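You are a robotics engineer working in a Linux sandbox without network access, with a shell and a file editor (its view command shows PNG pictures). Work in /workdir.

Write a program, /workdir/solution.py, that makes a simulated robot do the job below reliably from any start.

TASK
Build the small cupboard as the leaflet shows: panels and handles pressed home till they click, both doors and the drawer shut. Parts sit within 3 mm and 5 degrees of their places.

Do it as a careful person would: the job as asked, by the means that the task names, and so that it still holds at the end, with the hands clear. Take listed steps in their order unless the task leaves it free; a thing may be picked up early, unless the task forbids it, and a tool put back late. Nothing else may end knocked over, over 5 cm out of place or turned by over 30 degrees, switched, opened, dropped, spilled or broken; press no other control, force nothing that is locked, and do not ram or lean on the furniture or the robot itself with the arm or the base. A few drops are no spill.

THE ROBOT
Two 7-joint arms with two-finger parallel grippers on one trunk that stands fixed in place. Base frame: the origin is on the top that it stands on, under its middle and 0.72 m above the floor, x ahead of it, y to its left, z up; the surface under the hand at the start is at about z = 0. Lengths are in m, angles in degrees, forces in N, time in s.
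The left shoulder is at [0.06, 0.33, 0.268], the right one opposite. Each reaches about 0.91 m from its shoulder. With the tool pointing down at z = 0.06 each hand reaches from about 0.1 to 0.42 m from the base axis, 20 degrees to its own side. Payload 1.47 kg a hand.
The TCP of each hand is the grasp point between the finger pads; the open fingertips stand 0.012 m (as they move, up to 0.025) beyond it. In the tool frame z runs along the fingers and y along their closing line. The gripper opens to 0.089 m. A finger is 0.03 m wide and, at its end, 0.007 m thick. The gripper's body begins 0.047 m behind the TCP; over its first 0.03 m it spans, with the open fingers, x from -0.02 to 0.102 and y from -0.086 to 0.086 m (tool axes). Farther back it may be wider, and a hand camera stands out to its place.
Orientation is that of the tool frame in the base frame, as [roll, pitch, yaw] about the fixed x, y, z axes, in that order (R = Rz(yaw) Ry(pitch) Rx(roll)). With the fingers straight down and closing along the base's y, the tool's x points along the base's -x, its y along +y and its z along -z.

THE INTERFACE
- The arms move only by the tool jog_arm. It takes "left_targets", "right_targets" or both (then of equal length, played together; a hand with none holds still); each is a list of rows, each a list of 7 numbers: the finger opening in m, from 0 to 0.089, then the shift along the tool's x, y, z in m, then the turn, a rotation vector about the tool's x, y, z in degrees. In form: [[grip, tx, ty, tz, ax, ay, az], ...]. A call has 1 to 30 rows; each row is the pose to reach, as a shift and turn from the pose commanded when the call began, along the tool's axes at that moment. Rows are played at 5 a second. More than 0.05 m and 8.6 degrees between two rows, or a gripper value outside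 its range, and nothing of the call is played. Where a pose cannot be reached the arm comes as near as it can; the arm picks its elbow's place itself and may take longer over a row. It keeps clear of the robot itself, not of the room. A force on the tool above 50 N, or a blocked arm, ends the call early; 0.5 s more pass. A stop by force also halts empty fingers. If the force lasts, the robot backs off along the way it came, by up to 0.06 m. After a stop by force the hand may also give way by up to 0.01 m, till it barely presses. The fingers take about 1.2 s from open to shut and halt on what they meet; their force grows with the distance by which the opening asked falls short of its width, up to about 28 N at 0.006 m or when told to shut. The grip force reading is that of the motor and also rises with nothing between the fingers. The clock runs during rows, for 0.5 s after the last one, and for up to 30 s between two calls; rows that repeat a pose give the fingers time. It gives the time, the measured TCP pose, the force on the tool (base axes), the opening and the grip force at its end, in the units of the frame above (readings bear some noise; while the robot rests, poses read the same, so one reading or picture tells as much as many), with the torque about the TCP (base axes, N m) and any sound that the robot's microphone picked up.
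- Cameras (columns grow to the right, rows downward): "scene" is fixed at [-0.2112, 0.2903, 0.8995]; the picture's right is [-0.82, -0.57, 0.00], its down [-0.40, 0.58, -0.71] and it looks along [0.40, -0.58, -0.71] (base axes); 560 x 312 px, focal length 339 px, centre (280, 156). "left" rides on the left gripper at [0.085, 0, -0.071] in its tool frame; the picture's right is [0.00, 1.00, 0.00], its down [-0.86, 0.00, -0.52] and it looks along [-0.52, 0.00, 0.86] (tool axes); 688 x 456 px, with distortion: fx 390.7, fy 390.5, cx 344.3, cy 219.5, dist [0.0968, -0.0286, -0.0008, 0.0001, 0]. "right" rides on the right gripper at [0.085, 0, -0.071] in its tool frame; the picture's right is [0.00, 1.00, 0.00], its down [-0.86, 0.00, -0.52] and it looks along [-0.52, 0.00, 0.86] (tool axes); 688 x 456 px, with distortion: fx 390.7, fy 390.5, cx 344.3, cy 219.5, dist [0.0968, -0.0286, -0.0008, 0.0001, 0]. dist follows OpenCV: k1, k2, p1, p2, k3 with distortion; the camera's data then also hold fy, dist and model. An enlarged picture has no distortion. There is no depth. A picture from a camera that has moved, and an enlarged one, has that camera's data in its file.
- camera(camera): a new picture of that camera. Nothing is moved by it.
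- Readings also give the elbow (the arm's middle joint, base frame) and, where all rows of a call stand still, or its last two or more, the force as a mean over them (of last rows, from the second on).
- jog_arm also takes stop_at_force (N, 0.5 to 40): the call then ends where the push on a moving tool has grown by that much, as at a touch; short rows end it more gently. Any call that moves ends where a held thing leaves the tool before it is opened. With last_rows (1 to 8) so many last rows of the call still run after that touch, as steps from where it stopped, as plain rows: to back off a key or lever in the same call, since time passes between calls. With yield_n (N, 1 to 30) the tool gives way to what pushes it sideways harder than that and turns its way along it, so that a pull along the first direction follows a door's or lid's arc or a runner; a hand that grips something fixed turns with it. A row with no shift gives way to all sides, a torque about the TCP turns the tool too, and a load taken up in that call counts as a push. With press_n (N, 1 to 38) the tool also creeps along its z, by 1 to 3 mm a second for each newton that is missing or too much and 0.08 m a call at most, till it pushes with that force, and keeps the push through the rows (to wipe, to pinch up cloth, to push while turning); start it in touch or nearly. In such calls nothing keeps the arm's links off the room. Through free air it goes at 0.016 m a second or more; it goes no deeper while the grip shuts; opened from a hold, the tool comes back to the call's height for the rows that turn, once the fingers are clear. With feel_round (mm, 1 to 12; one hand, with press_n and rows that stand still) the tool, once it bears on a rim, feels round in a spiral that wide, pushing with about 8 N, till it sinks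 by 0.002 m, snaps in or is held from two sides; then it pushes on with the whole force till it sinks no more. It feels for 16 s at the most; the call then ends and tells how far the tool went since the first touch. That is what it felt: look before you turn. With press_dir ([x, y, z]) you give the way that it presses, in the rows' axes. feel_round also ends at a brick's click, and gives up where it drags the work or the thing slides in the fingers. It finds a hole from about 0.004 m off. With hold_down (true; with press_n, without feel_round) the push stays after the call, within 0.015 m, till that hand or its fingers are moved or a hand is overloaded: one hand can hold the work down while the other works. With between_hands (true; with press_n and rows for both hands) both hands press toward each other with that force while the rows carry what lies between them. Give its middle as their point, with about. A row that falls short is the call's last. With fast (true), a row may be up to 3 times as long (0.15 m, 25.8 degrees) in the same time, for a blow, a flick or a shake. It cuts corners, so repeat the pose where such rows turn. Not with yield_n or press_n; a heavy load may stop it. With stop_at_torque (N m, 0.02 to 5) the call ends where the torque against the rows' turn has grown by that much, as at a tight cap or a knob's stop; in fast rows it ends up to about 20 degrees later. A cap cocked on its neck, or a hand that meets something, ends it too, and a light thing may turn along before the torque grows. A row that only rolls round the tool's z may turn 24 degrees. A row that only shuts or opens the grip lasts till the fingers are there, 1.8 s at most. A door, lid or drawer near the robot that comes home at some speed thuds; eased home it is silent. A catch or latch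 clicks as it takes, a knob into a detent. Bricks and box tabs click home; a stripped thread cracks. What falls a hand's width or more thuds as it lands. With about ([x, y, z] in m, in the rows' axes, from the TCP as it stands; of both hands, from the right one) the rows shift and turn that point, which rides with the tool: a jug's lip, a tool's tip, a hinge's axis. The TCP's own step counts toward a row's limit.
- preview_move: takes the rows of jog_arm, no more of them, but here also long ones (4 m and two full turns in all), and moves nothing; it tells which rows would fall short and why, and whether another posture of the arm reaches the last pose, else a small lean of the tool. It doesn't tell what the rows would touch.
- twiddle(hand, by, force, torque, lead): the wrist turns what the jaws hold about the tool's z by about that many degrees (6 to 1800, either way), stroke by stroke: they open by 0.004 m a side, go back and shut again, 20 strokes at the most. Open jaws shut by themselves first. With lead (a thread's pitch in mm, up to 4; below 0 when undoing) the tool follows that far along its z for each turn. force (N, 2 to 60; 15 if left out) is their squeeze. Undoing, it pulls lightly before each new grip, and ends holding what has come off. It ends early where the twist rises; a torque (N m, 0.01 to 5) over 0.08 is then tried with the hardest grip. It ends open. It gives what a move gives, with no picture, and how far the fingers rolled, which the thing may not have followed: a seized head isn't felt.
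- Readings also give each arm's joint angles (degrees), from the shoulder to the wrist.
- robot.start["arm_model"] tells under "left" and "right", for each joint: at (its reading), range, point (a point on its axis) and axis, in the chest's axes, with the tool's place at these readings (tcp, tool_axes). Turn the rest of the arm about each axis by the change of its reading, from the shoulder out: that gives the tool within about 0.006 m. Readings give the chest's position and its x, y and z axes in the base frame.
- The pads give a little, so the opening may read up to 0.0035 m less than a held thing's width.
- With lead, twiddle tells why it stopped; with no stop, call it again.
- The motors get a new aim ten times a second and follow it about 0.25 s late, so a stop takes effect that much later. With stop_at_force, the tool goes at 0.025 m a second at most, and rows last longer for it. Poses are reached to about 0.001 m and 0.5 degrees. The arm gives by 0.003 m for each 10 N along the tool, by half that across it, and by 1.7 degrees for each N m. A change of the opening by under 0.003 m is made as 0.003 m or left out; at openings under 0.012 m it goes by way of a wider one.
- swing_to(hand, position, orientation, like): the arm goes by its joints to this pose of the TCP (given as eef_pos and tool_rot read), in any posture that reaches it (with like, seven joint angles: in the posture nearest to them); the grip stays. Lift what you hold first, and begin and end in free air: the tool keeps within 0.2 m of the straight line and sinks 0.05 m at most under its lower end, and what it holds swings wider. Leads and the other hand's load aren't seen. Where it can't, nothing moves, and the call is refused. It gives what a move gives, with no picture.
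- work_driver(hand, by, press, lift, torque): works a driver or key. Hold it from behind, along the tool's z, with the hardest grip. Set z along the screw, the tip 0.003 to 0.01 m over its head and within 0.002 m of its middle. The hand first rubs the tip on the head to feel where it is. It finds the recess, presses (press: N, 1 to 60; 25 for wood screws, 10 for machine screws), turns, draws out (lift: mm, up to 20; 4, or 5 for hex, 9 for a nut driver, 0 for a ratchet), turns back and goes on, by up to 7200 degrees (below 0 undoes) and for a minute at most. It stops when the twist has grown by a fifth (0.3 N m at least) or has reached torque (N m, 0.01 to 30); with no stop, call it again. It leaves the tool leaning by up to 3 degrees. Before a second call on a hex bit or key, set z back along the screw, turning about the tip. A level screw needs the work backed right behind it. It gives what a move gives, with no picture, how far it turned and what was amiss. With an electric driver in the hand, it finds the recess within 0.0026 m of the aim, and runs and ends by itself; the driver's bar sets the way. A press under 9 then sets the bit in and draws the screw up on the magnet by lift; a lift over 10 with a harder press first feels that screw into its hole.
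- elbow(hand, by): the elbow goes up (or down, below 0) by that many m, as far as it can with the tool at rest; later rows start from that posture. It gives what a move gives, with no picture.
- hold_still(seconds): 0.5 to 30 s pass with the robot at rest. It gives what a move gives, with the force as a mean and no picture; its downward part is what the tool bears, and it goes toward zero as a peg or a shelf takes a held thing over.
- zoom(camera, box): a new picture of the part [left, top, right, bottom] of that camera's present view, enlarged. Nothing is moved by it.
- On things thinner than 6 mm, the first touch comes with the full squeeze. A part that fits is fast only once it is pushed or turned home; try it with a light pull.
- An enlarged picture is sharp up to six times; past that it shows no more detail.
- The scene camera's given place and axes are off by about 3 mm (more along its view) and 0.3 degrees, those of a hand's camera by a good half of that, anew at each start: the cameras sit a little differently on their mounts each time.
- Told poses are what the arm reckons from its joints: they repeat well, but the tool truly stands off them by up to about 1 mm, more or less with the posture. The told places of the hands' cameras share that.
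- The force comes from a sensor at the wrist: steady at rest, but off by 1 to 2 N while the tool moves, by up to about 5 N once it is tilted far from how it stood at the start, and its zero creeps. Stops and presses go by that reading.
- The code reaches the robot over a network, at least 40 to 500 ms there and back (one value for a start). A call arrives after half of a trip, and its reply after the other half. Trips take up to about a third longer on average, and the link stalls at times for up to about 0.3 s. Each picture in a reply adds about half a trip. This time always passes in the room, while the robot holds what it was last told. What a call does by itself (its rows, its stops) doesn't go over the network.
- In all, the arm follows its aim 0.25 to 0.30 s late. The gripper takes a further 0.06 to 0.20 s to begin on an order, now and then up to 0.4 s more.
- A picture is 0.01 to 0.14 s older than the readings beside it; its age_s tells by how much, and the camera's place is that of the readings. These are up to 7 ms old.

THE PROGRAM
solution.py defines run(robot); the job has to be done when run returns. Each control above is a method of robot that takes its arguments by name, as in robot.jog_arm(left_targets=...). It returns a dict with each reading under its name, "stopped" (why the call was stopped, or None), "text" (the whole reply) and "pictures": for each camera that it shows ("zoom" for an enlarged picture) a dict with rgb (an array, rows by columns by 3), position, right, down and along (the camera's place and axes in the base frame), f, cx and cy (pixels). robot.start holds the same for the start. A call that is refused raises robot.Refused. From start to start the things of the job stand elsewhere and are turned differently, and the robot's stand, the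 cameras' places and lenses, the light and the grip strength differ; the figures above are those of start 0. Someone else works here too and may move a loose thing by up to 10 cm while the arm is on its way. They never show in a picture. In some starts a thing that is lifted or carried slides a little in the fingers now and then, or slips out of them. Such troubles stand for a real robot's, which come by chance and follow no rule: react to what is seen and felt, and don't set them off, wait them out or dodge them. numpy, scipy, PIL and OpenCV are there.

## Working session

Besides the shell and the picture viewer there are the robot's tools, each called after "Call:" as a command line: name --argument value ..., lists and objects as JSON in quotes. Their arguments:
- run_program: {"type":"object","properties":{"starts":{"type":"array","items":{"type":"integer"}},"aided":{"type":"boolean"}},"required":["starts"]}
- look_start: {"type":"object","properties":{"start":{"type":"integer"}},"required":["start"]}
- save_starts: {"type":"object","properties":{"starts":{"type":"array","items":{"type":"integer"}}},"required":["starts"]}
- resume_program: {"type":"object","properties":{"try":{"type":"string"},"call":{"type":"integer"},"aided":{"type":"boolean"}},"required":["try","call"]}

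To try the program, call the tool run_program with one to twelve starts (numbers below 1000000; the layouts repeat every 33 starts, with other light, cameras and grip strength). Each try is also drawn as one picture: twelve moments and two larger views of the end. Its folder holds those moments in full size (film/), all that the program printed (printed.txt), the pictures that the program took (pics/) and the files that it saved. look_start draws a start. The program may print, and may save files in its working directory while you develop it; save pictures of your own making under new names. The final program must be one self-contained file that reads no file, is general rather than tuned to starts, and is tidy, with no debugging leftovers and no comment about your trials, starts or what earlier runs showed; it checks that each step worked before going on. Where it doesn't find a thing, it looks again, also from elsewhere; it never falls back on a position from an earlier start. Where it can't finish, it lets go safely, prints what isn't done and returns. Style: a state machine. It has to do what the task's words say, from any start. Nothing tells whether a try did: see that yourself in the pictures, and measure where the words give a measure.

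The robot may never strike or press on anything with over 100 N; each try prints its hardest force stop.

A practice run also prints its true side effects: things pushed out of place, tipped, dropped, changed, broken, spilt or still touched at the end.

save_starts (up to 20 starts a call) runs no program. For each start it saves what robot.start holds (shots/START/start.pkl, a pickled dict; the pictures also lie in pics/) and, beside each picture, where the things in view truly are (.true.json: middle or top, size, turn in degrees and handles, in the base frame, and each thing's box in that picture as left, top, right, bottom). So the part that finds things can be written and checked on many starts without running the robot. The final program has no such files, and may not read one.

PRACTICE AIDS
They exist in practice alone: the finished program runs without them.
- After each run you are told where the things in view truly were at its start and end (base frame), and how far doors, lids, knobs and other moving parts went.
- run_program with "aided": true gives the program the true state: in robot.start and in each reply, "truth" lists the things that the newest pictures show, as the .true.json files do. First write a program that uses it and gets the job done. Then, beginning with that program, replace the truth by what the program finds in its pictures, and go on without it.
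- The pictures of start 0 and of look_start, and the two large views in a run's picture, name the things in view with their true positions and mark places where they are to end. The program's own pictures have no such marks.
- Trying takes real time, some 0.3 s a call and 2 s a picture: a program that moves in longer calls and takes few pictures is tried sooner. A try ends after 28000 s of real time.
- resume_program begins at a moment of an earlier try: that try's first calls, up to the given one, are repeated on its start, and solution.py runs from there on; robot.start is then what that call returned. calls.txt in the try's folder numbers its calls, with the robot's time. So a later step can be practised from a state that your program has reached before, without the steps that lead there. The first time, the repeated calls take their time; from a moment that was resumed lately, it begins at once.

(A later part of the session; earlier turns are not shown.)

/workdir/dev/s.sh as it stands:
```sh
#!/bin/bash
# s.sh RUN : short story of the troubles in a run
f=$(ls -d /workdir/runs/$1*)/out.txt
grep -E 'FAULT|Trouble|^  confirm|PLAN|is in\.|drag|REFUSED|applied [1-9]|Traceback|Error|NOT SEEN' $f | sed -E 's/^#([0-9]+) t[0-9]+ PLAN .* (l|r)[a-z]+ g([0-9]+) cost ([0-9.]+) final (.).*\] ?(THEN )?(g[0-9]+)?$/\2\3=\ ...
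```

Call:
run_program --starts '[200,201,203,206,211,214,216,217,220,221,222,228]' --aided true

```text
start 200: the program ran to its end; ended at 1148 s after 574 calls; force stops 0; side effects: none; picture: runs/033_start200/film.png
truly, at the start (base frame, m): small cupboard plinth middle [0.352, 0.123, 0.014], turned -179.0 degrees; left small pink door middle [0.311, 0.48, 0.065], turned -63.0 degrees; right small pink door middle [0.368, 0.369, 0.065], turned -63.0 degrees; small drawer middle [0.548, -0.344, 0.027], turned -52.0 degrees; tall back panel middle [0.438, 0.474, 0.066], turned -63.0 degrees; tall side panel middle [0.36, 0.505, 0.066], turned -153.0 degrees; tall side panel middle [0.417, 0.394, 0.066], turned -153.0 degrees; small cupboard shelf middle [0.235, -0.207, 0.015], turned -159.0 degrees; low back panel middle [0.29, 0.399, 0.044], turned -63.0 degrees; low side panel middle [0.213, 0.43, 0.044], turned -153.0 degrees; low side panel middle [0.27, 0.319, 0.044], turned -153.0 degrees; small cupboard top middle [0.475, -0.125, 0.016], turned -91.0 degrees; carrying handle middle [0.323, -0.05, 0.008], turned 29.0 degrees; packing insert middle [0.34, 0.424, 0.014], turned -63.0 degrees; small cupboard leaflet middle [0.664, 0.022, 0.133], turned -90.0 degrees
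truly, at the end (base frame, m): small cupboard plinth middle [0.354, 0.126, 0.014], turned 180.0 degrees; left small pink door middle [0.397, 0.179, 0.071], turned 179.0 degrees; right small pink door middle [0.311, 0.179, 0.071], turned 180.0 degrees; small drawer middle [0.355, 0.141, 0.17], turned 180.0 degrees; tall back panel middle [0.354, 0.074, 0.072], turned 0.0 degrees; tall side panel middle [0.272, 0.126, 0.072], turned 0.0 degrees; tall side panel middle [0.436, 0.125, 0.072], turned 180.0 degrees; door handle middle [0.328, 0.186, 0.112], turned 180.0 degrees; door handle middle [0.38, 0.187, 0.112], turned 179.0 degrees; small cupboard shelf middle [0.354, 0.126, 0.137], turned 180.0 degrees; low back panel middle [0.354, 0.074, 0.171], turned 0.0 degrees; low side panel middle [0.272, 0.126, 0.171], turned 0.0 degrees; small cupboard top middle [0.354, 0.126, 0.214], turned 180.0 degrees; carrying handle middle [0.354, 0.126, 0.243], turned 179.0 degrees
in 14 troubles 0 The cupboard is built. calls 571 clock 1148 real 2220 cpu 95 views 50

start 201: the program ran to its end; ended at 1506 s after 814 calls; force stops 0; side effects: none; picture: runs/033_start201/film.png
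truly, at the start (base frame, m): small cupboard plinth middle [0.232, -0.327, 0.014], turned 163.0 degrees; left small pink door middle [0.228, -0.026, 0.065], turned -90.0 degrees; right small pink door middle [0.228, -0.15, 0.065], turned -90.0 degrees; small drawer middle [0.501, -0.672, 0.027], turned -19.0 degrees; tall back panel middle [0.338, -0.087, 0.066], turned -90.0 degrees; tall side panel middle [0.283, -0.026, 0.066], turned -180.0 degrees; tall side panel middle [0.283, -0.15, 0.066], turned -180.0 degrees; door handle middle [0.486, -0.454, 0.009], turned 118.0 degrees; door handle middle [0.322, -0.491, 0.009], turned -81.0 degrees; small cupboard shelf middle [0.101, -0.553, 0.015], turned -13.0 degrees; low back panel middle [0.173, -0.088, 0.044], turned -90.0 degrees; low side panel middle [0.118, -0.026, 0.044], turned -180.0 degrees; low side panel middle [0.118, -0.15, 0.044], turned -180.0 degrees; small cupboard top middle [0.464, -0.296, 0.016], turned 68.0 degrees; carrying handle middle [0.276, -0.718, 0.008], turned 39.0 degrees; packing insert middle [0.228, -0.088, 0.014], turned -90.0 degrees
truly, at the end (base frame, m): small cupboard plinth middle [0.324, -0.381, 0.014], turned -132.0 degrees; left small pink door middle [0.313, -0.313, 0.071], turned -133.0 degrees; right small pink door middle [0.255, -0.377, 0.071], turned -132.0 degrees; small drawer middle [0.313, -0.371, 0.17], turned -133.0 degrees; tall back panel middle [0.362, -0.416, 0.072], turned -132.0 degrees; tall side panel middle [0.268, -0.441, 0.072], turned 48.0 degrees; tall side panel middle [0.379, -0.32, 0.072], turned 48.0 degrees; door handle middle [0.261, -0.359, 0.112], turned -133.0 degrees; door handle middle [0.296, -0.32, 0.112], turned -133.0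 degrees; small cupboard shelf middle [0.324, -0.381, 0.137], turned -132.0 degrees; low side panel middle [0.379, -0.32, 0.171], turned 47.0 degrees; small cupboard top middle [0.324, -0.381, 0.214], turned -133.0 degrees; carrying handle middle [0.324, -0.381, 0.243], turned -133.0 degrees
in 14 troubles 2 The cupboard is built. calls 812 clock 1506 real 2843 cpu 203 views 83

start 203: the program ran to its end; ended at 1117 s after 559 calls; force stops 0; side effects: none; picture: runs/033_start203/film.png
truly, at the start (base frame, m): small cupboard plinth middle [0.249, -0.073, 0.014], turned -69.0 degrees; left small pink door middle [0.293, 0.246, 0.065], turned -90.0 degrees; right small pink door middle [0.292, 0.122, 0.065], turned -90.0 degrees; small drawer middle [0.367, -0.533, 0.027], turned 114.0 degrees; tall back panel middle [0.402, 0.183, 0.066], turned -90.0 degrees; tall side panel middle [0.348, 0.246, 0.066], turned 180.0 degrees; tall side panel middle [0.347, 0.122, 0.066], turned 180.0 degrees; door handle middle [0.149, -0.227, 0.009], turned 21.0 degrees; door handle middle [0.199, -0.358, 0.009], turned 20.0 degrees; small cupboard shelf middle [0.438, -0.067, 0.015], turned -92.0 degrees; low back panel middle [0.237, 0.185, 0.044], turned -90.0 degrees; low side panel middle [0.183, 0.247, 0.044], turned 180.0 degrees; low side panel middle [0.182, 0.123, 0.044], turned 180.0 degrees; small cupboard top middle [0.408, -0.301, 0.016], turned -113.0 degrees; carrying handle middle [0.194, -0.506, 0.008], turned 74.0 degrees; packing insert middle [0.292, 0.184, 0.014], turned -90.0 degrees
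truly, at the end (base frame, m): small cupboard plinth middle [0.25, -0.071, 0.014], turned -68.0 degrees; left small pink door middle [0.185, -0.051, 0.071], turned -68.0 degrees; right small pink door middle [0.217, -0.131, 0.071], turned -69.0 degrees; small drawer middle [0.236, -0.078, 0.17], turned -68.0 degrees; tall back panel middle [0.298, -0.052, 0.072], turned -68.0 degrees; tall side panel middle [0.28, -0.148, 0.072], turned -69.0 degrees; tall side panel middle [0.22, 0.005, 0.072], turned -68.0 degrees; door handle middle [0.184, -0.07, 0.112], turned -68.0 degrees; door handle middle [0.204, -0.118, 0.112], turned -69.0 degrees; small cupboard shelf middle [0.25, -0.071, 0.137], turned -68.0 degrees; low side panel middle [0.22, 0.005, 0.171], turned 112.0 degrees; small cupboard top middle [0.25, -0.071, 0.214], turned -68.0 degrees; carrying handle middle [0.25, -0.071, 0.243], turned -68.0 degrees
in 14 troubles 1 The cupboard is built. calls 559 clock 1117 real 2141 cpu 99 views 51

start 206: the program ran to its end; ended at 1124 s after 564 calls; force stops 0; side effects: none; picture: runs/033_start206/film.png
truly, at the start (base frame, m): small cupboard plinth middle [0.312, -0.056, 0.014], turned -30.0 degrees; left small pink door middle [0.31, 0.268, 0.065], turned -85.0 degrees; right small pink door middle [0.322, 0.144, 0.065], turned -85.0 degrees; small drawer middle [0.528, -0.548, 0.027], turned 165.0 degrees; tall back panel middle [0.425, 0.216, 0.066], turned -85.0 degrees; tall side panel middle [0.365, 0.273, 0.066], turned -175.0 degrees; tall side panel middle [0.376, 0.149, 0.066], turned -175.0 degrees; door handle middle [0.21, -0.509, 0.009], turned -116.0 degrees; door handle middle [0.199, -0.193, 0.009],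 turned -177.0 degrees; small cupboard shelf middle [0.309, -0.291, 0.015], turned -100.0 degrees; low back panel middle [0.261, 0.201, 0.044], turned -85.0 degrees; low side panel middle [0.201, 0.257, 0.044], turned -175.0 degrees; low side panel middle [0.212, 0.134, 0.044], turned -175.0 degrees; small cupboard top middle [0.477, -0.286, 0.016], turned -80.0 degrees; small cupboard leaflet middle [0.665, -0.09, 0.133], turned -91.0 degrees; packing insert middle [0.316, 0.206, 0.014], turned -85.0 degrees
truly, at the end (base frame, m): small cupboard plinth middle [0.313, -0.055, 0.014], turned -32.0 degrees; left small pink door middle [0.249, -0.077, 0.071], turned -32.0 degrees; right small pink door middle [0.321, -0.123, 0.071], turned -31.0 degrees; small drawer middle [0.306, -0.068, 0.17], turned -32.0 degrees; tall back panel middle [0.341, -0.011, 0.072], turned -32.0 degrees; tall side panel middle [0.383, -0.099, 0.072], turned 148.0 degrees; tall side panel middle [0.244, -0.012, 0.072], turned 148.0 degrees; door handle middle [0.303, -0.121, 0.112], turned -32.0 degrees; door handle middle [0.259, -0.092, 0.112], turned -32.0 degrees; small cupboard shelf middle [0.313, -0.055, 0.137], turned -32.0 degrees; low side panel middle [0.244, -0.012, 0.171], turned 148.0 degrees; small cupboard top middle [0.313, -0.055, 0.214], turned -32.0 degrees; carrying handle middle [0.313, -0.055, 0.243], turned -32.0 degrees
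in 14 troubles 0 The cupboard is built. calls 561 clock 1124 real 2178 cpu 91 views 49

start 211: the program ran to its end; ended at 1318 s after 694 calls; force stops 0; side effects: none; picture: runs/033_start211/film.png
truly, at the start (base frame, m): small cupboard plinth middle [0.244, 0.103, 0.014], turned -164.0 degrees; left small pink door middle [0.379, 0.435, 0.065], turned -95.0 degrees; right small pink door middle [0.368, 0.311, 0.065], turned -95.0 degrees; small drawer middle [0.472, -0.32, 0.027], turned -153.0 degrees; tall back panel middle [0.483, 0.363, 0.066], turned -95.0 degrees; tall side panel middle [0.434, 0.43, 0.066], turned 175.0 degrees; tall side panel middle [0.423, 0.306, 0.066], turned 175.0 degrees; door handle middle [0.146, -0.235, 0.009], turned -3.0 degrees; door handle middle [0.176, -0.292, 0.009], turned -73.0 degrees; small cupboard shelf middle [0.233, -0.108, 0.015], turned 159.0 degrees; low back panel middle [0.319, 0.378, 0.044], turned -95.0 degrees; low side panel middle [0.27, 0.445, 0.044], turned 175.0 degrees; low side panel middle [0.258, 0.321, 0.044], turned 175.0 degrees; small cupboard top middle [0.434, 0.044, 0.016], turned 93.0 degrees; carrying handle middle [0.194, -0.442, 0.008], turned 29.0 degrees; packing insert middle [0.374, 0.373, 0.014], turned -95.0 degrees
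truly, at the end (base frame, m): small cupboard plinth middle [0.246, 0.1, 0.014], turned -166.0 degrees; left small pink door middle [0.274, 0.163, 0.071], turned -166.0 degrees; right small pink door middle [0.191, 0.141, 0.071], turned -165.0 degrees; small drawer middle [0.241, 0.114, 0.17], turned -166.0 degrees; tall back panel middle [0.259, 0.05, 0.072], turned -166.0 degrees; tall side panel middle [0.166, 0.08, 0.072], turned 14.0 degrees; tall side panel middle [0.325, 0.12, 0.072], turned 15.0 degrees; door handle middle [0.256, 0.166, 0.112], turned -166.0 degrees; door handle middle [0.206, 0.153, 0.112], turned -165.0 degrees; small cupboard shelf middle [0.246, 0.1, 0.137], turned -166.0 degrees; low back panel middle [0.259, 0.05, 0.171], turned -166.0 degrees; low side panel middle [0.325, 0.12, 0.171], turned -166.0 degrees; small cupboard top middle [0.246, 0.1, 0.214], turned -166.0 degrees; carrying handle middle [0.246, 0.1, 0.243], turned -166.0 degrees
in 14 troubles 2 The cupboard is built. calls 694 clock 1318 real 2510 cpu 127 views 57

start 214: the program ran to its end; ended at 1240 s after 616 calls; force stops 0; side effects: none; picture: runs/033_start214/film.png
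truly, at the start (base frame, m): small cupboard plinth middle [0.253, -0.286, 0.014], turned 3.0 degrees; right small pink door middle [0.298, -0.035, 0.065], turned -64.0 degrees; small drawer middle [0.536, -0.692, 0.027], turned 136.0 degrees; tall back panel middle [0.37, 0.069, 0.066], turned -64.0 degrees; tall side panel middle [0.293, 0.1, 0.066], turned -154.0 degrees; tall side panel middle [0.348, -0.011, 0.066], turned -154.0 degrees; door handle middle [0.141, -0.703, 0.009], turned 173.0 degrees; door handle middle [0.355, -0.792, 0.009], turned -89.0 degrees; small cupboard shelf middle [0.224, -0.494, 0.015], turned -6.0 degrees; low back panel middle [0.222, -0.004, 0.044], turned -64.0 degrees; low side panel middle [0.2, -0.083, 0.044], turned -154.0 degrees; small cupboard top middle [0.467, -0.346, 0.016], turned 80.0 degrees; carrying handle middle [0.323, -0.689, 0.008], turned -51.0 degrees; packing insert middle [0.271, 0.021, 0.014], turned -64.0 degrees; small cupboard leaflet middle [0.668, -0.302, 0.133], turned -91.0 degrees
truly, at the end (base frame, m): small cupboard plinth middle [0.299, -0.268, 0.014], turned 65.0 degrees; left small pink door middle [0.329, -0.33, 0.071], turned 65.0 degrees; right small pink door middle [0.365, -0.251, 0.071], turned 65.0 degrees; small drawer middle [0.313, -0.274, 0.17], turned 65.0 degrees; tall back panel middle [0.252, -0.247, 0.072], turned -115.0 degrees; tall side panel middle [0.333, -0.194, 0.072], turned 65.0 degrees; tall side panel middle [0.265, -0.343, 0.072], turned 65.0 degrees; door handle middle [0.343, -0.317, 0.112], turned 65.0 degrees; door handle middle [0.365, -0.27, 0.112], turned 65.0 degrees; small cupboard shelf middle [0.299, -0.268, 0.137], turned 65.0 degrees; low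 back panel middle [0.252, -0.247, 0.171], turned -115.0 degrees; low side panel middle [0.265, -0.343, 0.171], turned 65.0 degrees; small cupboard top middle [0.299, -0.268, 0.214], turned 65.0 degrees; carrying handle middle [0.299, -0.268, 0.243], turned 65.0 degrees
in 14 troubles 0 The cupboard is built. calls 616 clock 1240 real 2394 cpu 110 views 54

start 216: the program ran to its end; ended at 1480 s after 773 calls; force stops 0; side effects: none; picture: runs/033_start216/film.png
truly, at the start (base frame, m): small cupboard plinth middle [0.258, -0.298, 0.014], turned -97.0 degrees; left small pink door middle [0.279, 0.095, 0.065], turned -121.0 degrees; right small pink door middle [0.216, -0.011, 0.065], turned -121.0 degrees; small drawer middle [0.504, -0.747, 0.027], turned 91.0 degrees; tall back panel middle [0.342, -0.014, 0.066], turned -121.0 degrees; tall side panel middle [0.326, 0.067, 0.066], turned 149.0 degrees; tall side panel middle [0.263, -0.039, 0.066], turned 149.0 degrees; door handle middle [0.178, -0.662, 0.009], turned 133.0 degrees; door handle middle [0.216, -0.797, 0.009], turned -44.0 degrees; small cupboard shelf middle [0.153, -0.491, 0.015], turned -179.0 degrees; low back panel middle [0.2, 0.07, 0.044], turned -121.0 degrees; low side panel middle [0.185, 0.152, 0.044], turned 149.0 degrees; low side panel middle [0.121, 0.045, 0.044], turned 149.0 degrees; small cupboard top middle [0.372, -0.523, 0.016], turned 45.0 degrees; carrying handle middle [0.314, -0.762, 0.008], turned -73.0 degrees; packing insert middle [0.247, 0.042, 0.014], turned -121.0 degrees
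truly, at the end (base frame, m): small cupboard plinth middle [0.342, -0.278, 0.014], turned -97.0 degrees; left small pink door middle [0.294, -0.229, 0.071], turned -97.0 degrees; right small pink door middle [0.284, -0.314, 0.071], turned -97.0 degrees; small drawer middle [0.327, -0.277, 0.17], turned -97.0 degrees; tall back panel middle [0.393, -0.284, 0.072], turned -97.0 degrees; tall side panel middle [0.332, -0.36, 0.072], turned 83.0 degrees; tall side panel middle [0.351, -0.197, 0.072], turned -97.0 degrees; door handle middle [0.285, -0.245, 0.112], turned -96.0 degrees; door handle middle [0.279, -0.296, 0.112], turned -97.0 degrees; small cupboard shelf middle [0.342, -0.278, 0.137], turned -97.0 degrees; low side panel middle [0.351, -0.197, 0.171], turned 84.0 degrees; small cupboard top middle [0.342, -0.278, 0.214], turned -97.0 degrees; carrying handle middle [0.342, -0.278, 0.243], turned 83.0 degrees
in 14 troubles 1 The cupboard is built. calls 773 clock 1480 real 2795 cpu 141 views 63

start 217: the program ran to its end; ended at 2130 s after 1049 calls; force stops 0; side effects: none; picture: runs/033_start217/film.png
truly, at the start (base frame, m): small cupboard plinth middle [0.202, -0.194, 0.014], turned -68.0 degrees; left small pink door middle [0.242, 0.172, 0.065], turned -70.0 degrees; right small pink door middle [0.284, 0.055, 0.065], turned -70.0 degrees; small drawer middle [0.472, -0.598, 0.027], turned -10.0 degrees; tall back panel middle [0.366, 0.15, 0.066], turned -70.0 degrees; tall side panel middle [0.294, 0.19, 0.066], turned -160.0 degrees; tall side panel middle [0.335, 0.073, 0.066], turned -160.0 degrees; door handle middle [0.582, -0.44, 0.009], turned -152.0 degrees; door handle middle [0.497, -0.716,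 0.009], turned 22.0 degrees; small cupboard shelf middle [0.194, -0.435, 0.015], turned -79.0 degrees; low back panel middle [0.211, 0.095, 0.044], turned -70.0 degrees; low side panel middle [0.138, 0.134, 0.044], turned -160.0 degrees; low side panel middle [0.18, 0.018, 0.044], turned -160.0 degrees; small cupboard top middle [0.416, -0.306, 0.016], turned -112.0 degrees; carrying handle middle [0.262, -0.635, 0.008], turned 138.0 degrees; small cupboard leaflet middle [0.667, -0.152, 0.133], turned -91.0 degrees
truly, at the end (base frame, m): small cupboard plinth middle [0.27, -0.187, 0.014], turned -90.0 degrees; left small pink door middle [0.217, -0.144, 0.071], turned -91.0 degrees; right small pink door middle [0.217, -0.23, 0.071], turned -90.0 degrees; small drawer middle [0.255, -0.186, 0.17], turned -90.0 degrees; tall back panel middle [0.322, -0.188, 0.072], turned -90.0 degrees; tall side panel middle [0.271, -0.105, 0.072], turned 90.0 degrees; door handle middle [0.209, -0.161, 0.112], turned -91.0 degrees; door handle middle [0.209, -0.213, 0.112], turned -90.0 degrees; small cupboard shelf middle [0.27, -0.187, 0.137], turned -90.0 degrees; low side panel middle [0.271, -0.105, 0.171], turned 90.0 degrees; small cupboard top middle [0.27, -0.187, 0.214], turned -90.0 degrees; carrying handle middle [0.27, -0.187, 0.243], turned -90.0 degrees
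in 14 troubles 8 The cupboard is built. calls 1049 clock 2130 real 4064 cpu 337 views 136

start 220: the program ran to its end; ended at 2499 s after 983 calls; force stops 0; side effects: none; picture: runs/033_start220/film.png
truly, at the start (base frame, m): small cupboard plinth middle [0.449, 0.076, 0.014], turned 91.0 degrees; left small pink door middle [0.289, 0.434, 0.065], turned -65.0 degrees; right small pink door middle [0.341, 0.321, 0.065], turned -65.0 degrees; small drawer middle [0.536, -0.379, 0.027], turned -127.0 degrees; tall back panel middle [0.415, 0.423, 0.066], turned -65.0 degrees; tall side panel middle [0.339, 0.457, 0.066], turned -155.0 degrees; tall side panel middle [0.391, 0.344, 0.066], turned -155.0 degrees; door handle middle [0.186, -0.43, 0.009], turned -24.0 degrees; door handle middle [0.373, -0.496, 0.009], turned -108.0 degrees; small cupboard shelf middle [0.241, -0.043, 0.015], turned -98.0 degrees; low back panel middle [0.265, 0.355, 0.044], turned -65.0 degrees; low side panel middle [0.189, 0.388, 0.044], turned -155.0 degrees; low side panel middle [0.241, 0.275, 0.044], turned -155.0 degrees; small cupboard top middle [0.413, -0.141, 0.016], turned 102.0 degrees; carrying handle middle [0.27, -0.353, 0.008], turned 168.0 degrees; packing insert middle [0.315, 0.377, 0.014], turned -65.0 degrees
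truly, at the end (base frame, m): small cupboard plinth middle [0.398, 0.076, 0.014], turned 92.0 degrees; left small pink door middle [0.452, 0.034, 0.071], turned 92.0 degrees; right small pink door middle [0.449, 0.12, 0.071], turned 92.0 degrees; small drawer middle [0.449, 0.076, 0.17], turned 91.0 degrees; tall back panel middle [0.346, 0.075, 0.072], turned -89.0 degrees; tall side panel middle [0.396, 0.158, 0.072], turned -89.0 degrees; tall side panel middle [0.4, -0.006, 0.072], turned -89.0 degrees; small cupboard shelf middle [0.398, 0.076, 0.137], turned 92.0 degrees; low back panel middle [0.346, 0.075, 0.171], turned -88.0 degrees; low side panel middle [0.4, -0.006, 0.171], turned 91.0 degrees; small cupboard top middle [0.398, 0.076, 0.214], turned 91.0 degrees; carrying handle middle [0.398, 0.076, 0.243], turned 91.0 degrees
in 14 troubles 13 The cupboard is built, but could not be looked over. calls 981 clock 2499 real 4376 cpu 733 views 155

start 221: the program ran to its end; ended at 993 s after 539 calls; force stops 0; side effects: none; picture: runs/033_start221/film.png
truly, at the start (base frame, m): small cupboard plinth middle [0.372, -0.291, 0.014], turned 57.0 degrees; left small pink door middle [0.247, 0.076, 0.065], turned -90.0 degrees; right small pink door middle [0.246, -0.048, 0.065], turned -90.0 degrees; small drawer middle [0.46, -0.756, 0.027], turned -150.0 degrees; tall back panel middle [0.357, 0.013, 0.066], turned -90.0 degrees; tall side panel middle [0.302, 0.076, 0.066], turned 180.0 degrees; tall side panel middle [0.301, -0.048, 0.066], turned 180.0 degrees; door handle middle [0.623, -0.6, 0.009], turned 76.0 degrees; door handle middle [0.059, -0.722, 0.009], turned 89.0 degrees; small cupboard shelf middle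 [0.066, -0.55, 0.015], turned -95.0 degrees; low back panel middle [0.192, 0.015, 0.044], turned -90.0 degrees; low side panel middle [0.137, 0.077, 0.044], turned 180.0 degrees; low side panel middle [0.136, -0.047, 0.044], turned 180.0 degrees; small cupboard top middle [0.426, -0.519, 0.016], turned -92.0 degrees; carrying handle middle [0.262, -0.758, 0.008], turned 104.0 degrees; small cupboard leaflet middle [0.669, -0.272, 0.133], turned -88.0 degrees
truly, at the end (base frame, m): small cupboard plinth middle [0.363, -0.287, 0.014], turned 57.0 degrees; left small pink door middle [0.384, -0.352, 0.071], turned 57.0 degrees; right small pink door middle [0.431, -0.28, 0.071], turned 57.0 degrees; small drawer middle [0.376, -0.295, 0.17], turned 56.0 degrees; tall back panel middle [0.32, -0.258, 0.072], turned -123.0 degrees; tall side panel middle [0.408, -0.218, 0.072], turned 56.0 degrees; door handle middle [0.4, -0.341, 0.112], turned 57.0 degrees; door handle middle [0.428, -0.298, 0.112], turned 57.0 degrees; small cupboard shelf middle [0.363, -0.287, 0.137], turned 57.0 degrees; low back panel middle [0.32, -0.258, 0.171], turned -124.0 degrees; low side panel middle [0.408, -0.218, 0.171], turned 56.0 degrees; small cupboard top middle [0.363, -0.287, 0.214], turned 57.0 degrees; carrying handle middle [0.363, -0.287, 0.243], turned -123.0 degrees
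in 14 troubles 0 The cupboard is built. calls 539 clock 993 real 2012 cpu 95 views 49

start 222: the program ran to its end; ended at 969 s after 540 calls; force stops 0; side effects: none; picture: runs/033_start222/film.png
truly, at the start (base frame, m): small cupboard plinth middle [0.169, 0.01, 0.014], turned 18.0 degrees; left small pink door middle [0.328, 0.372, 0.065], turned -65.0 degrees; right small pink door middle [0.379, 0.26, 0.065], turned -65.0 degrees; small drawer middle [0.574, -0.391, 0.027], turned -101.0 degrees; tall back panel middle [0.454, 0.362, 0.066], turned -65.0 degrees; tall side panel middle [0.378, 0.395, 0.066], turned -155.0 degrees; tall side panel middle [0.429, 0.283, 0.066], turned -155.0 degrees; door handle middle [0.048, -0.115, 0.009], turned -37.0 degrees; door handle middle [0.336, -0.378, 0.009], turned -7.0 degrees; small cupboard shelf middle [0.25, -0.241, 0.015], turned -86.0 degrees; low back panel middle [0.304, 0.293, 0.044], turned -65.0 degrees; low side panel middle [0.228, 0.327, 0.044], turned -155.0 degrees; low side panel middle [0.279, 0.214, 0.044], turned -155.0 degrees; small cupboard top middle [0.436, -0.113, 0.016], turned -132.0 degrees; carrying handle middle [0.273, -0.461, 0.008], turned 89.0 degrees; packing insert middle [0.354, 0.316, 0.014], turned -65.0 degrees
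truly, at the end (base frame, m): small cupboard plinth middle [0.171, 0.012, 0.014], turned 17.0 degrees; left small pink door middle [0.146, -0.051, 0.071], turned 18.0 degrees; right small pink door middle [0.228, -0.027, 0.071], turned 18.0 degrees; small drawer middle [0.186, -0.035, 0.17], turned 18.0 degrees; tall back panel middle [0.156, 0.061, 0.072], turned 17.0 degrees; tall side panel middle [0.25, 0.036, 0.072], turned -162.0 degrees; tall side panel middle [0.093, -0.013, 0.072], turned -162.0 degrees; door handle middle [0.165, -0.053, 0.112], turned 18.0 degrees; door handle middle [0.215, -0.039, 0.112], turned 18.0 degrees; small cupboard shelf middle [0.171, 0.012, 0.137], turned 17.0 degrees; low back panel middle [0.156, 0.061, 0.171], turned 17.0 degrees; low side panel middle [0.25, 0.036, 0.171], turned -162.0 degrees; low side panel middle [0.093, -0.013, 0.171], turned -162.0 degrees; small cupboard top middle [0.171, 0.012, 0.214], turned 18.0 degrees; carrying handle middle [0.171, 0.012, 0.243], turned -162.0 degrees; small cupboard leaflet middle [0.667, -0.022, 0.133], turned -92.0 degrees
in 14 troubles 1 _pickle.PicklingError: Can't pickle <class '<run_path>.Kind'>: import of module '<run_path calls 540 clock 969 real 1931 cpu 93 views 52

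start 228: the program ran to its end; ended at 2354 s after 1048 calls; force stops 0; side effects: none; picture: runs/033_start228/film.png
truly, at the start (base frame, m): small cupboard plinth middle [0.203, 0.089, 0.014], turned -146.0 degrees; left small pink door middle [0.307, 0.425, 0.065], turned -95.0 degrees; right small pink door middle [0.296, 0.302, 0.065], turned -95.0 degrees; small drawer middle [0.592, -0.266, 0.027], turned -66.0 degrees; tall back panel middle [0.411, 0.354, 0.066], turned -95.0 degrees; tall side panel middle [0.361, 0.421, 0.066], turned 175.0 degrees; tall side panel middle [0.351, 0.297, 0.066], turned 175.0 degrees; door handle middle [0.245, -0.319, 0.009], turned -143.0 degrees; small cupboard shelf middle [0.263, -0.125, 0.015], turned -90.0 degrees; low back panel middle [0.247, 0.368, 0.044], turned -95.0 degrees; low side panel middle [0.197, 0.434, 0.044], turned 175.0 degrees; low side panel middle [0.187, 0.311, 0.044], turned 175.0 degrees; small cupboard top middle [0.434, 0.107, 0.016], turned 166.0 degrees; carrying handle middle [0.357, -0.31, 0.008], turned 84.0 degrees; packing insert middle [0.302, 0.363, 0.014], turned -95.0 degrees; small cupboard leaflet middle [0.666, 0.098, 0.133], turned -89.0 degrees
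truly, at the end (base frame, m): small cupboard plinth middle [0.199, 0.087, 0.014], turned -169.0 degrees; left small pink door middle [0.231, 0.151, 0.071], turned -175.0 degrees; right small pink door middle [0.143, 0.142, 0.071], turned -151.0 degrees; small drawer middle [0.197, 0.102, 0.17], turned -169.0 degrees; tall back panel middle [0.209, 0.036, 0.072], turned 11.0 degrees; tall side panel middle [0.119, 0.072, 0.072], turned 10.0 degrees; tall side panel middle [0.28, 0.103, 0.072], turned -169.0 degrees; door handle middle [0.155, 0.157, 0.112], turned -151.0 degrees; door handle middle [0.213, 0.157, 0.112], turned -175.0 degrees; small cupboard shelf middle [0.199, 0.087, 0.137], turned -169.0 degrees; low back panel middle [0.209, 0.036, 0.171], turned 11.0 degrees; low side panel middle [0.119, 0.072, 0.171], turned 10.0 degrees; small cupboard top middle [0.199, 0.087, 0.214], turned -169.0 degrees; carrying handle middle [0.199, 0.087, 0.243], turned -169.0 degrees
in 14 troubles 13 The cupboard is built, but could not be looked over. calls 1047 clock 2354 real 4384 cpu 628 views 158
```

```bash
cd /workdir; for r in 201 203 211 216 217 220 222 228; do echo "== $r"; dev/s.sh 033_start$r; done
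```

```text
== 201
!not found: top. r5> r0F [tall back] r0F slid 5.8 [tall side, tall side] r21> l3F [left door, right door] r6F  REFUSED swing_to it found no way there; nothing moved [ 0 0 0 111 -119 -15 -68, -27 -6 5 123 -50 30 -18, 'run', 'bring', 'bring', 'travel', '<genexpr>', door handle, door handle, shelf] r0F slid 2.0 [low back] l3F !low side slipped out. @True(115,-147,31 t31) err [-1.1 1.3] -0.1 tilt 32/31 r4F  REFUSED swing_to it found no way there; nothing moved [ 47 -32 -10 134 56 39 -33,  92 -42 -21 142 103 -16 -89, 'run', 'bring', 'bring', 'travel', '<genexpr>'] slid 3.1 [low side, low side, top] r15> r3F [carrying handle] r6> r0F [drawer] 
== 203
l3F [tall back, tall side, tall side, left door, right door, door handle, door handle, shelf, low back, low side, low side, top] r15> !fingers missed the carrying handle. r12> r3F [carrying handle, drawer] 
== 211
l0F [tall back, tall side] l0F slid 5.9 [tall side] l0F slid 4.0 [left door, right door] l6F !fingers missed the door handle. l2F slid 2.7 [door handle] l11> l0F [door handle] l0F slid 3.2 [shelf] l0F slid 3.8 [low back, low side, low side, top] r13> l3F [carrying handle] r1F !right arm falls short of its goal. r1F [drawer] 
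== 216
l3F [tall back, tall side] l3> r0F [tall side, left door, right door] r0F !door handle does not go into its seat. r5F [door handle, door handle, shelf, low back, low side, low side, top] r12> r0F [carrying handle] r6> r0> r1F r0F [drawer] 
== 217
l3F [tall back, tall side] l3> l3F [tall side, left door, right door, door handle, door handle] r1F slid 26.0 [shelf, low back, low side, low side, top] r15> !fingers missed the carrying handle. r12> r3F [carrying handle] r6> r0F ?0.50 ?0.52 ?0.57 ?0.33 !cupboard is not where it was. @True(269,-191,0 t0) err [-0.6 -0.3] -0.2 r0F ?0.53 ?0.54 ?0.32 !cupboard is not where it was. @True(269,-191,0 t0) err [-0.7 -0.3] -0.1 r0F ?0.53 ?0.52 ?0.55 ?0.30 !cupboard is not where it was. @True(269,-191,-0 t0) err [-0.8 -0.4] -0.1 r0F ?0.52 ?0.53 ?0.54 ?0.36 !cupboard is not where it was. @True(269,-191,0 t0) err [-0.7 -0.4] -0.2 r1F ?0.45 ?0.44 ?0.41 ?0.23 !cupboard is not where it was. @True(269,-191,0 t0) err [-0.6 -0.3] -0.2 r0F ?0.52 !drawer does not go into its seat. r5F r9> r3F !drawer does not go into its seat. r3F ?0.10 r6> r5F [drawer] 
== 220
l3F [tall back, tall side, tall side, left door, right door, door handle] r5F !fingers missed the door handle. r5F  REFUSED swing_to it found no way there; nothing moved [ 40 3 -15 100 47 22 -79,  32 -26 -29 126 96 -26 -115, 'run', 'bring', 'bring', 'travel', '<genexpr>', door handle, shelf, low back, low side] r4F  REFUSED swing_to it found no way there; nothing moved [ 58 17 0 90 -23 59 -113,  69 54 0 42 18 65 130, 'run', 'bring', 'bring', 'travel', '<genexpr>', low side, top] l12> r0F [carrying handle] r9> r3F [drawer] ?0.56 ?0.44 !cupboard is not where it was. @True(399,75,0 t0) err [0.2 1. ] -0.7 ?0.21 ?0.27 ?0.17 !cupboard is not where it was. @True(398,74,0 t0) err [1.1 0.5] -0.3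 ?0.28 ?0.22 ?0.16 !cupboard is not where it was. @True(398,76,0 t0) err [-0.5 0.3] -0.4 ?0.22 ?0.28 ?0.17 !cupboard is not where it was. @True(399,75,0 t0) err [0.3 1. ] -0.6 ?0.25 ?0.27 ?0.17 !cupboard is not where it was. @True(399,75,0 t0) err [0.2 1. ] -0.6 ?0.27 ?0.28 ?0.17 !cupboard is not where it was. @True(398,76,0 t0) err [0. 0.7] -0.5 ?0.27 ?0.32 ?0.17 !cupboard is not where it was. @True(399,75,0 t0) err [0.3 1. ] -0.4 ?0.23 ?0.30 ?0.18 !cupboard is not where it was. @True(399,76,0 t0) err [0.1 1.1] -0.6 ?0.25 ?0.30 ?0.18 !cupboard is not where it was. @True(399,75,0 t0) err [0.1 1. ] -0.4 ?0.26 ?0.30 ?0.18 !cupboard is not where it was. @True(398,75,0 t0) err [0.4 0.9] -0.7 ?0.19 ?0.29 ?0.10 !cupboard is not where it was. @True(399,75,0 t0) err [0.2 1. ] -0.6 ?0.21 ?0.32 ?0.17 !cupboard is not where it was. 
== 222
l3F [tall back, tall side, tall side, left door, right door, door handle, door handle, shelf, low back, low side, low side, top] r15> r3F [carrying handle, drawer] !drawer stands ajar. Traceback (most recent call last): _pickle.PicklingError: Can't pickle <class '<run_path>.Kind'>: import of module '<run_path>' failed 
== 228
l0F [tall back, tall side, tall side, left door, right door, door handle, door handle, shelf, low back] l18F  REFUSED swing_to it found no way there; nothing moved [ 20 -54 9 153 76 26 -45,  38 -35 3 148 118 -24 -39, 'run', 'bring', 'bring', 'travel', '<genexpr>', low side, low side, top] r15> l0F [carrying handle] l6> l1F ?0.51 !drawer does not go into its seat. l5F [drawer] ?0.58 ?0.53 ?0.55 !cupboard is not where it was. @True(199,87,0 t0) err [-0.2 0.1] -0.2 ?0.58 ?0.52 ?0.55 !cupboard is not where it was. @True(199,86,-0 t0) err [-0.2 0.1] -0.1 ?0.59 ?0.54 ?0.55 !cupboard is not where it was. @True(199,87,0 t0) err [-0.2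 -0.1] -0.3 ?0.57 ?0.53 ?0.55 !cupboard is not where it was. @True(199,86,0 t0) err [-0.2 0.1] -0.2 ?0.59 ?0.53 ?0.56 !cupboard is not where it was. @True(199,86,0 t0) err [-0.2 0.4] -0.2 ?0.58 ?0.52 ?0.55 !cupboard is not where it was. @True(199,86,0 t0) err [-0.1 0.2] -0.1 ?0.58 ?0.52 ?0.55 !cupboard is not where it was. @True(199,86,0 t0) err [-0.1 0.1] -0.0 ?0.59 ?0.53 ?0.55 !cupboard is not where it was. @True(199,86,-0 t0) err [-0.4 0.3] -0.2 ?0.57 ?0.53 ?0.55 !cupboard is not where it was. @True(199,87,0 t0) err [-0.1 0.1] -0.1 ?0.59 ?0.53 ?0.55 !cupboard is not where it was. @True(199,86,0 t0) err [0. 0.2] -0.2 ?0.59 ?0.53 ?0.55 !cupboard is not where it was. @True(199,86,0 t0) err [-0.3 0.2] -0.2 ?0.57 ?0.52 ?0.55 !cupboard is not where it was. 
```

```bash
cd /workdir && t(){ awk '/carrying handle is in/{f=1} f{print}' runs/033_start$1/out.txt | cut -c1-210; }; t 220 | grep -v 'nudge\|slide_drawer' | head -50; echo; t 222 | grep -v 'slide_drawer' | head -40
```

```text
The carrying handle is in.
  v50 r observe cupboard [0.1 0.1 0. ] [ 0.   0.  -0.1] q0.83 err [-1.2 -0.4] 0.3 
   truth: cup [ 0.4 -1.1] 0.3 | carrying  [  0.   0. 243.] y0 t0
#541 t1012 PLAN cupboard right g9 cost 0.1 final False q [ 46  16   0  88   0  75 -44] -> [ 50   9   0  97   0  72 -41]
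  v51 r observe cupboard [ 0.7 -0.3  0. ] [0.  0.  0.2] q0.93 err [-0.5 -0.7] 0.5 
   #550 r put_down z272.7 F[ 0.2  0.4 -9. ] w11.9 row 7: F 
#552 t1037 PLAN drawer right g3 cost 0.4 final True q [ -3  12   0 133   0  34 123] -> [ 43  24   0  88   0  66 -47]
  v52 r observe cupboard [-0.6 -2.3  0. ] [0.  0.  0.5] q0.83 err [-0.8 -1.9] -0.2 
#555 t1042 PLAN drawer right g3 cost 0.2 final True q [ -3  12   0 133   0  34 123] -> [ 43  25   0  87   0  66 -48]
  v53 r observe drawer [ 1.2 -0.1  0. ] [0. 0. 0.] q0.96 err [1.  1.4] 0.3 
   #608 r shut z192.6 F[ 0.1 -0.2  0.1] w0.0   T [ 5.  1. -2.] [533.3  79.1]
   #609 r shut z192.7 F[ 0.1 -0.1  0. ] w0.0   T [2. 0. 0.] [528.1  79.4]
   #610 r shut z194.0 F[ 0.4 -0.1  2.2] w0.0   T [7. 3. 0.] [521.7  79.4]
   #611 r shut z195.0 F[ 2.4 -1.   3.7] w0.0   T [ 3. -3. -1.] [518.   78.6]
   #612 r shut z195.3 F[ 2.9 -0.8  4.2] w0.0   T [ 4. -5. -1.] [517.1  78.7]
   #613 r shut z195.4 F[ 1.4 -1.   3.8] w0.0   T [11.  4. -2.] [515.8  78.7]
   #614 r shut z195.4 F[ 3.1 -0.8  4.4] w0.0   T [ 5. -4. -2.] [513.8  78.2]
   #615 r shut z195.8 F[ 2.9 -1.1  5.2] w0.0   T [ 5. -5. -2.] [512.7  78.6]
   #616 r shut z195.9 F[ 3.5 -0.5  5. ] w0.0   T [ 4. -4. -1.] [511.5  78.4]
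   #617 r shut z196.0 F[ 3.6 -1.   5.2] w0.0   T [ 8. -8. -5.] [510.2  78.2]
   #618 r shut z195.9 F[ 3.1 -1.4  5.3] w0.0   T [ 4. -7. -1.] [508.8  78.3]
The drawer is in.
  v54 r observe cupboard [-0.2  0.7  0. ] [0.  0.  0.3] q0.56 err [-1.  -1.2] 0.1 NOT SEEN
  v55 r observe cupboard [-0.8  0.4  0. ] [0. 0. 0.] q0.44 err [-1.5 -1.5] -0.2 NOT SEEN
Trouble: the cupboard is not where it was.
  v58 find cupboard [0.3 0.4 0. ] [0. 0. 0.] q0.65
  v58 seek cupboard 399.5 75.6 0.0 y91.8 t0.0 q0.65
  v61 confirm cupboard [0.2 0.3 0. ] [ 0.   0.  -0.3] q0.60
  v61 seek cupboard 399.0 75.8 0.0 y-88.7 t0.0 q0.65
  confirm cupboard True 399.0 75.8 0.0 y-88.7 t0.0 False err [0.2 1. ] -0.7
  v62 r observe cupboard [0.3 0.4 0. ] [0.  0.  0.5] q0.21 err [0.6 1.4] -0.2 NOT SEEN
  v63 r observe cupboard [0.  0.8 0. ] [0.  0.  0.6] q0.27 err [0.3 1.9] -0.1 NOT SEEN
  v64 r observe cupboard [-0.2 -1.1  0. ] [0.  0.  0.6] q0.17 err [ 0.1 -0.1] -0.1 NOT SEEN
Trouble: the cupboard is not where it was.
  v67 find cupboard [ 0.3 -0.4  0. ] [0.  0.  0.2] q0.28
  v67 seek cupboard 398.6 75.4 0.0 y91.4 t0.0 q0.66
  v70 confirm cupboard [-0.5 -0.   0. ] [0.  0.  0.2] q0.57
  v70 seek cupboard 398.6 74.9 0.0 y-88.3 t0.0 q0.62
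  confirm cupboard True 398.6 74.9 0.0 y-88.3 t0.0 False err [1.1 0.5] -0.3
  v71 r observe cupboard [-0.8  1.5  0. ] [0.  0.  0.2] q0.28 err [0.4 2. ] -0.1 NOT SEEN
  v72 r observe cupboard [-0.9  1.3  0. ] [0.  0.  0.1] q0.22 err [0.2 1.8] -0.2 NOT SEEN
  v73 r observe cupboard [-0.8 -0.7  0. ] [0.  0.  0.1] q0.16 err [ 0.3 -0.2] -0.2 NOT SEEN
Trouble: the cupboard is not where it was.
  v76 find cupboard [-0.6  0.5  0. ] [0. 0. 0.] q0.28
  v76 seek cupboard 399.1 75.4 0.0 y91.7 t0.0 q0.67
  v79 confirm cupboard [ 1. -0.  0.] [ 0.   0.  -0.4] q0.55
  v79 seek cupboard 398.3 76.5 0.0 y-88.4 t0.0 q0.61
  confirm cupboard True 398.3 76.5 0.0 y-88.4 t0.0 False err [-0.5  0.3] -0.4
  v80 r observe cupboard [0.8 1.3 0. ] [0.  0.  0.2] q0.22 err [0.3 1.6] -0.1 NOT SEEN
  v81 r observe cupboard [0.9 1.5 0. ] [0.  0.  0.3] q0.28 err [0.4 1.9] -0.1 NOT SEEN

The carrying handle is in.
  v49 r observe cupboard [ 0.8 -0.7  0. ] [ 0.   0.  -0.2] q0.87 err [ 1.  -2.4] 0.6 
   truth: cup [ 1.6 -2. ] 0.6 | carrying  [  0.   0. 243.] y-180 t0
#477 t885 PLAN drawer right g3 cost 0.1 final True q [ -6  16   0 126   0  36  94] -> [ 61 -35   0 152   0  62  43]
  v50 r observe drawer [-2.5  2.7  0. ] [ 0.   0.  -0.1] q0.91 err [1.  0.6] -0.1 
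   #528 r shut z193.9 F[1.  0.8 0.2] w0.0   T [-11.  15.   7.] [ 212.3 -115.6]
   #529 r shut z193.8 F[1.2 0.9 0. ] w0.0   T [-12.  17.   7.] [ 211.2 -110.3]
   #530 r shut z194.0 F[1.  0.9 0. ] w0.0   T [-12.  15.   6.] [ 209.2 -104.7]
   #531 r shut z194.4 F[ 1.3 -0.7  2.9] w0.0   T [-19.  15.   7.] [208.  -99.7]
   #532 r shut z194.8 F[ 1.6 -1.3  3.4] w0.0   T [-17.  16.   6.] [205.8 -94.8]
   #533 r shut z194.9 F[ 1.5 -1.6  3. ] w0.0   T [-16.  13.   6.] [205.6 -92.8]
   #534 r shut z195.1 F[ 1.3 -3.   5.1] w0.0   T [-19.  16.   8.] [205.6 -92.3]
The drawer is in.
  v51 r observe cupboard [-0.7  0.2  0. ] [ 0.  0. -0.] q0.70 err [ 0.2 -2.1] 0.6 
  v51 check cupboard [0.5 0.2 0.1] [ 0.   0.  -0.5] q0.83
  v51 check cupboard [ 0.6 -0.8  0.2] [0.  0.  0.8] q0.80
  v51 check cupboard [  0.8 -33.6  -0.1] [0. 0. 0.] q0.84
Trouble: the drawer stands ajar.
Traceback (most recent call last):
  File "solution.py", line 2506, in run
    try: _run(Spy(robot))
         ~~~~^^^^^^^^^^^^
  File "solution.py", line 2407, in run
    Builder(robot).run()
    ~~~~~~~~~~~~~~~~~~^^
  File "solution.py", line 2102, in run
    state = state()
  File "solution.py", line 2549, in choose
    if s.surveyed and not any(a.load for a in s.arms): save_state(s)
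                                                       ~~~~~~~~~~^^^
  File "solution.py", line 2529, in save_state
    P(open('state_%d.pkl'%CLOCK[1],'wb')).dump(d)
    ~~~~~~~~~~~~~~~~~~~~~~~~~~~~~~~~~~~~~~~~~~^^^
_pickle.PicklingError: Can't pickle <class '<run_path>.Kind'>: import of module '<run_path>' failed
END calls 540 clock 969 real 1931 cpu 93 views 52
```

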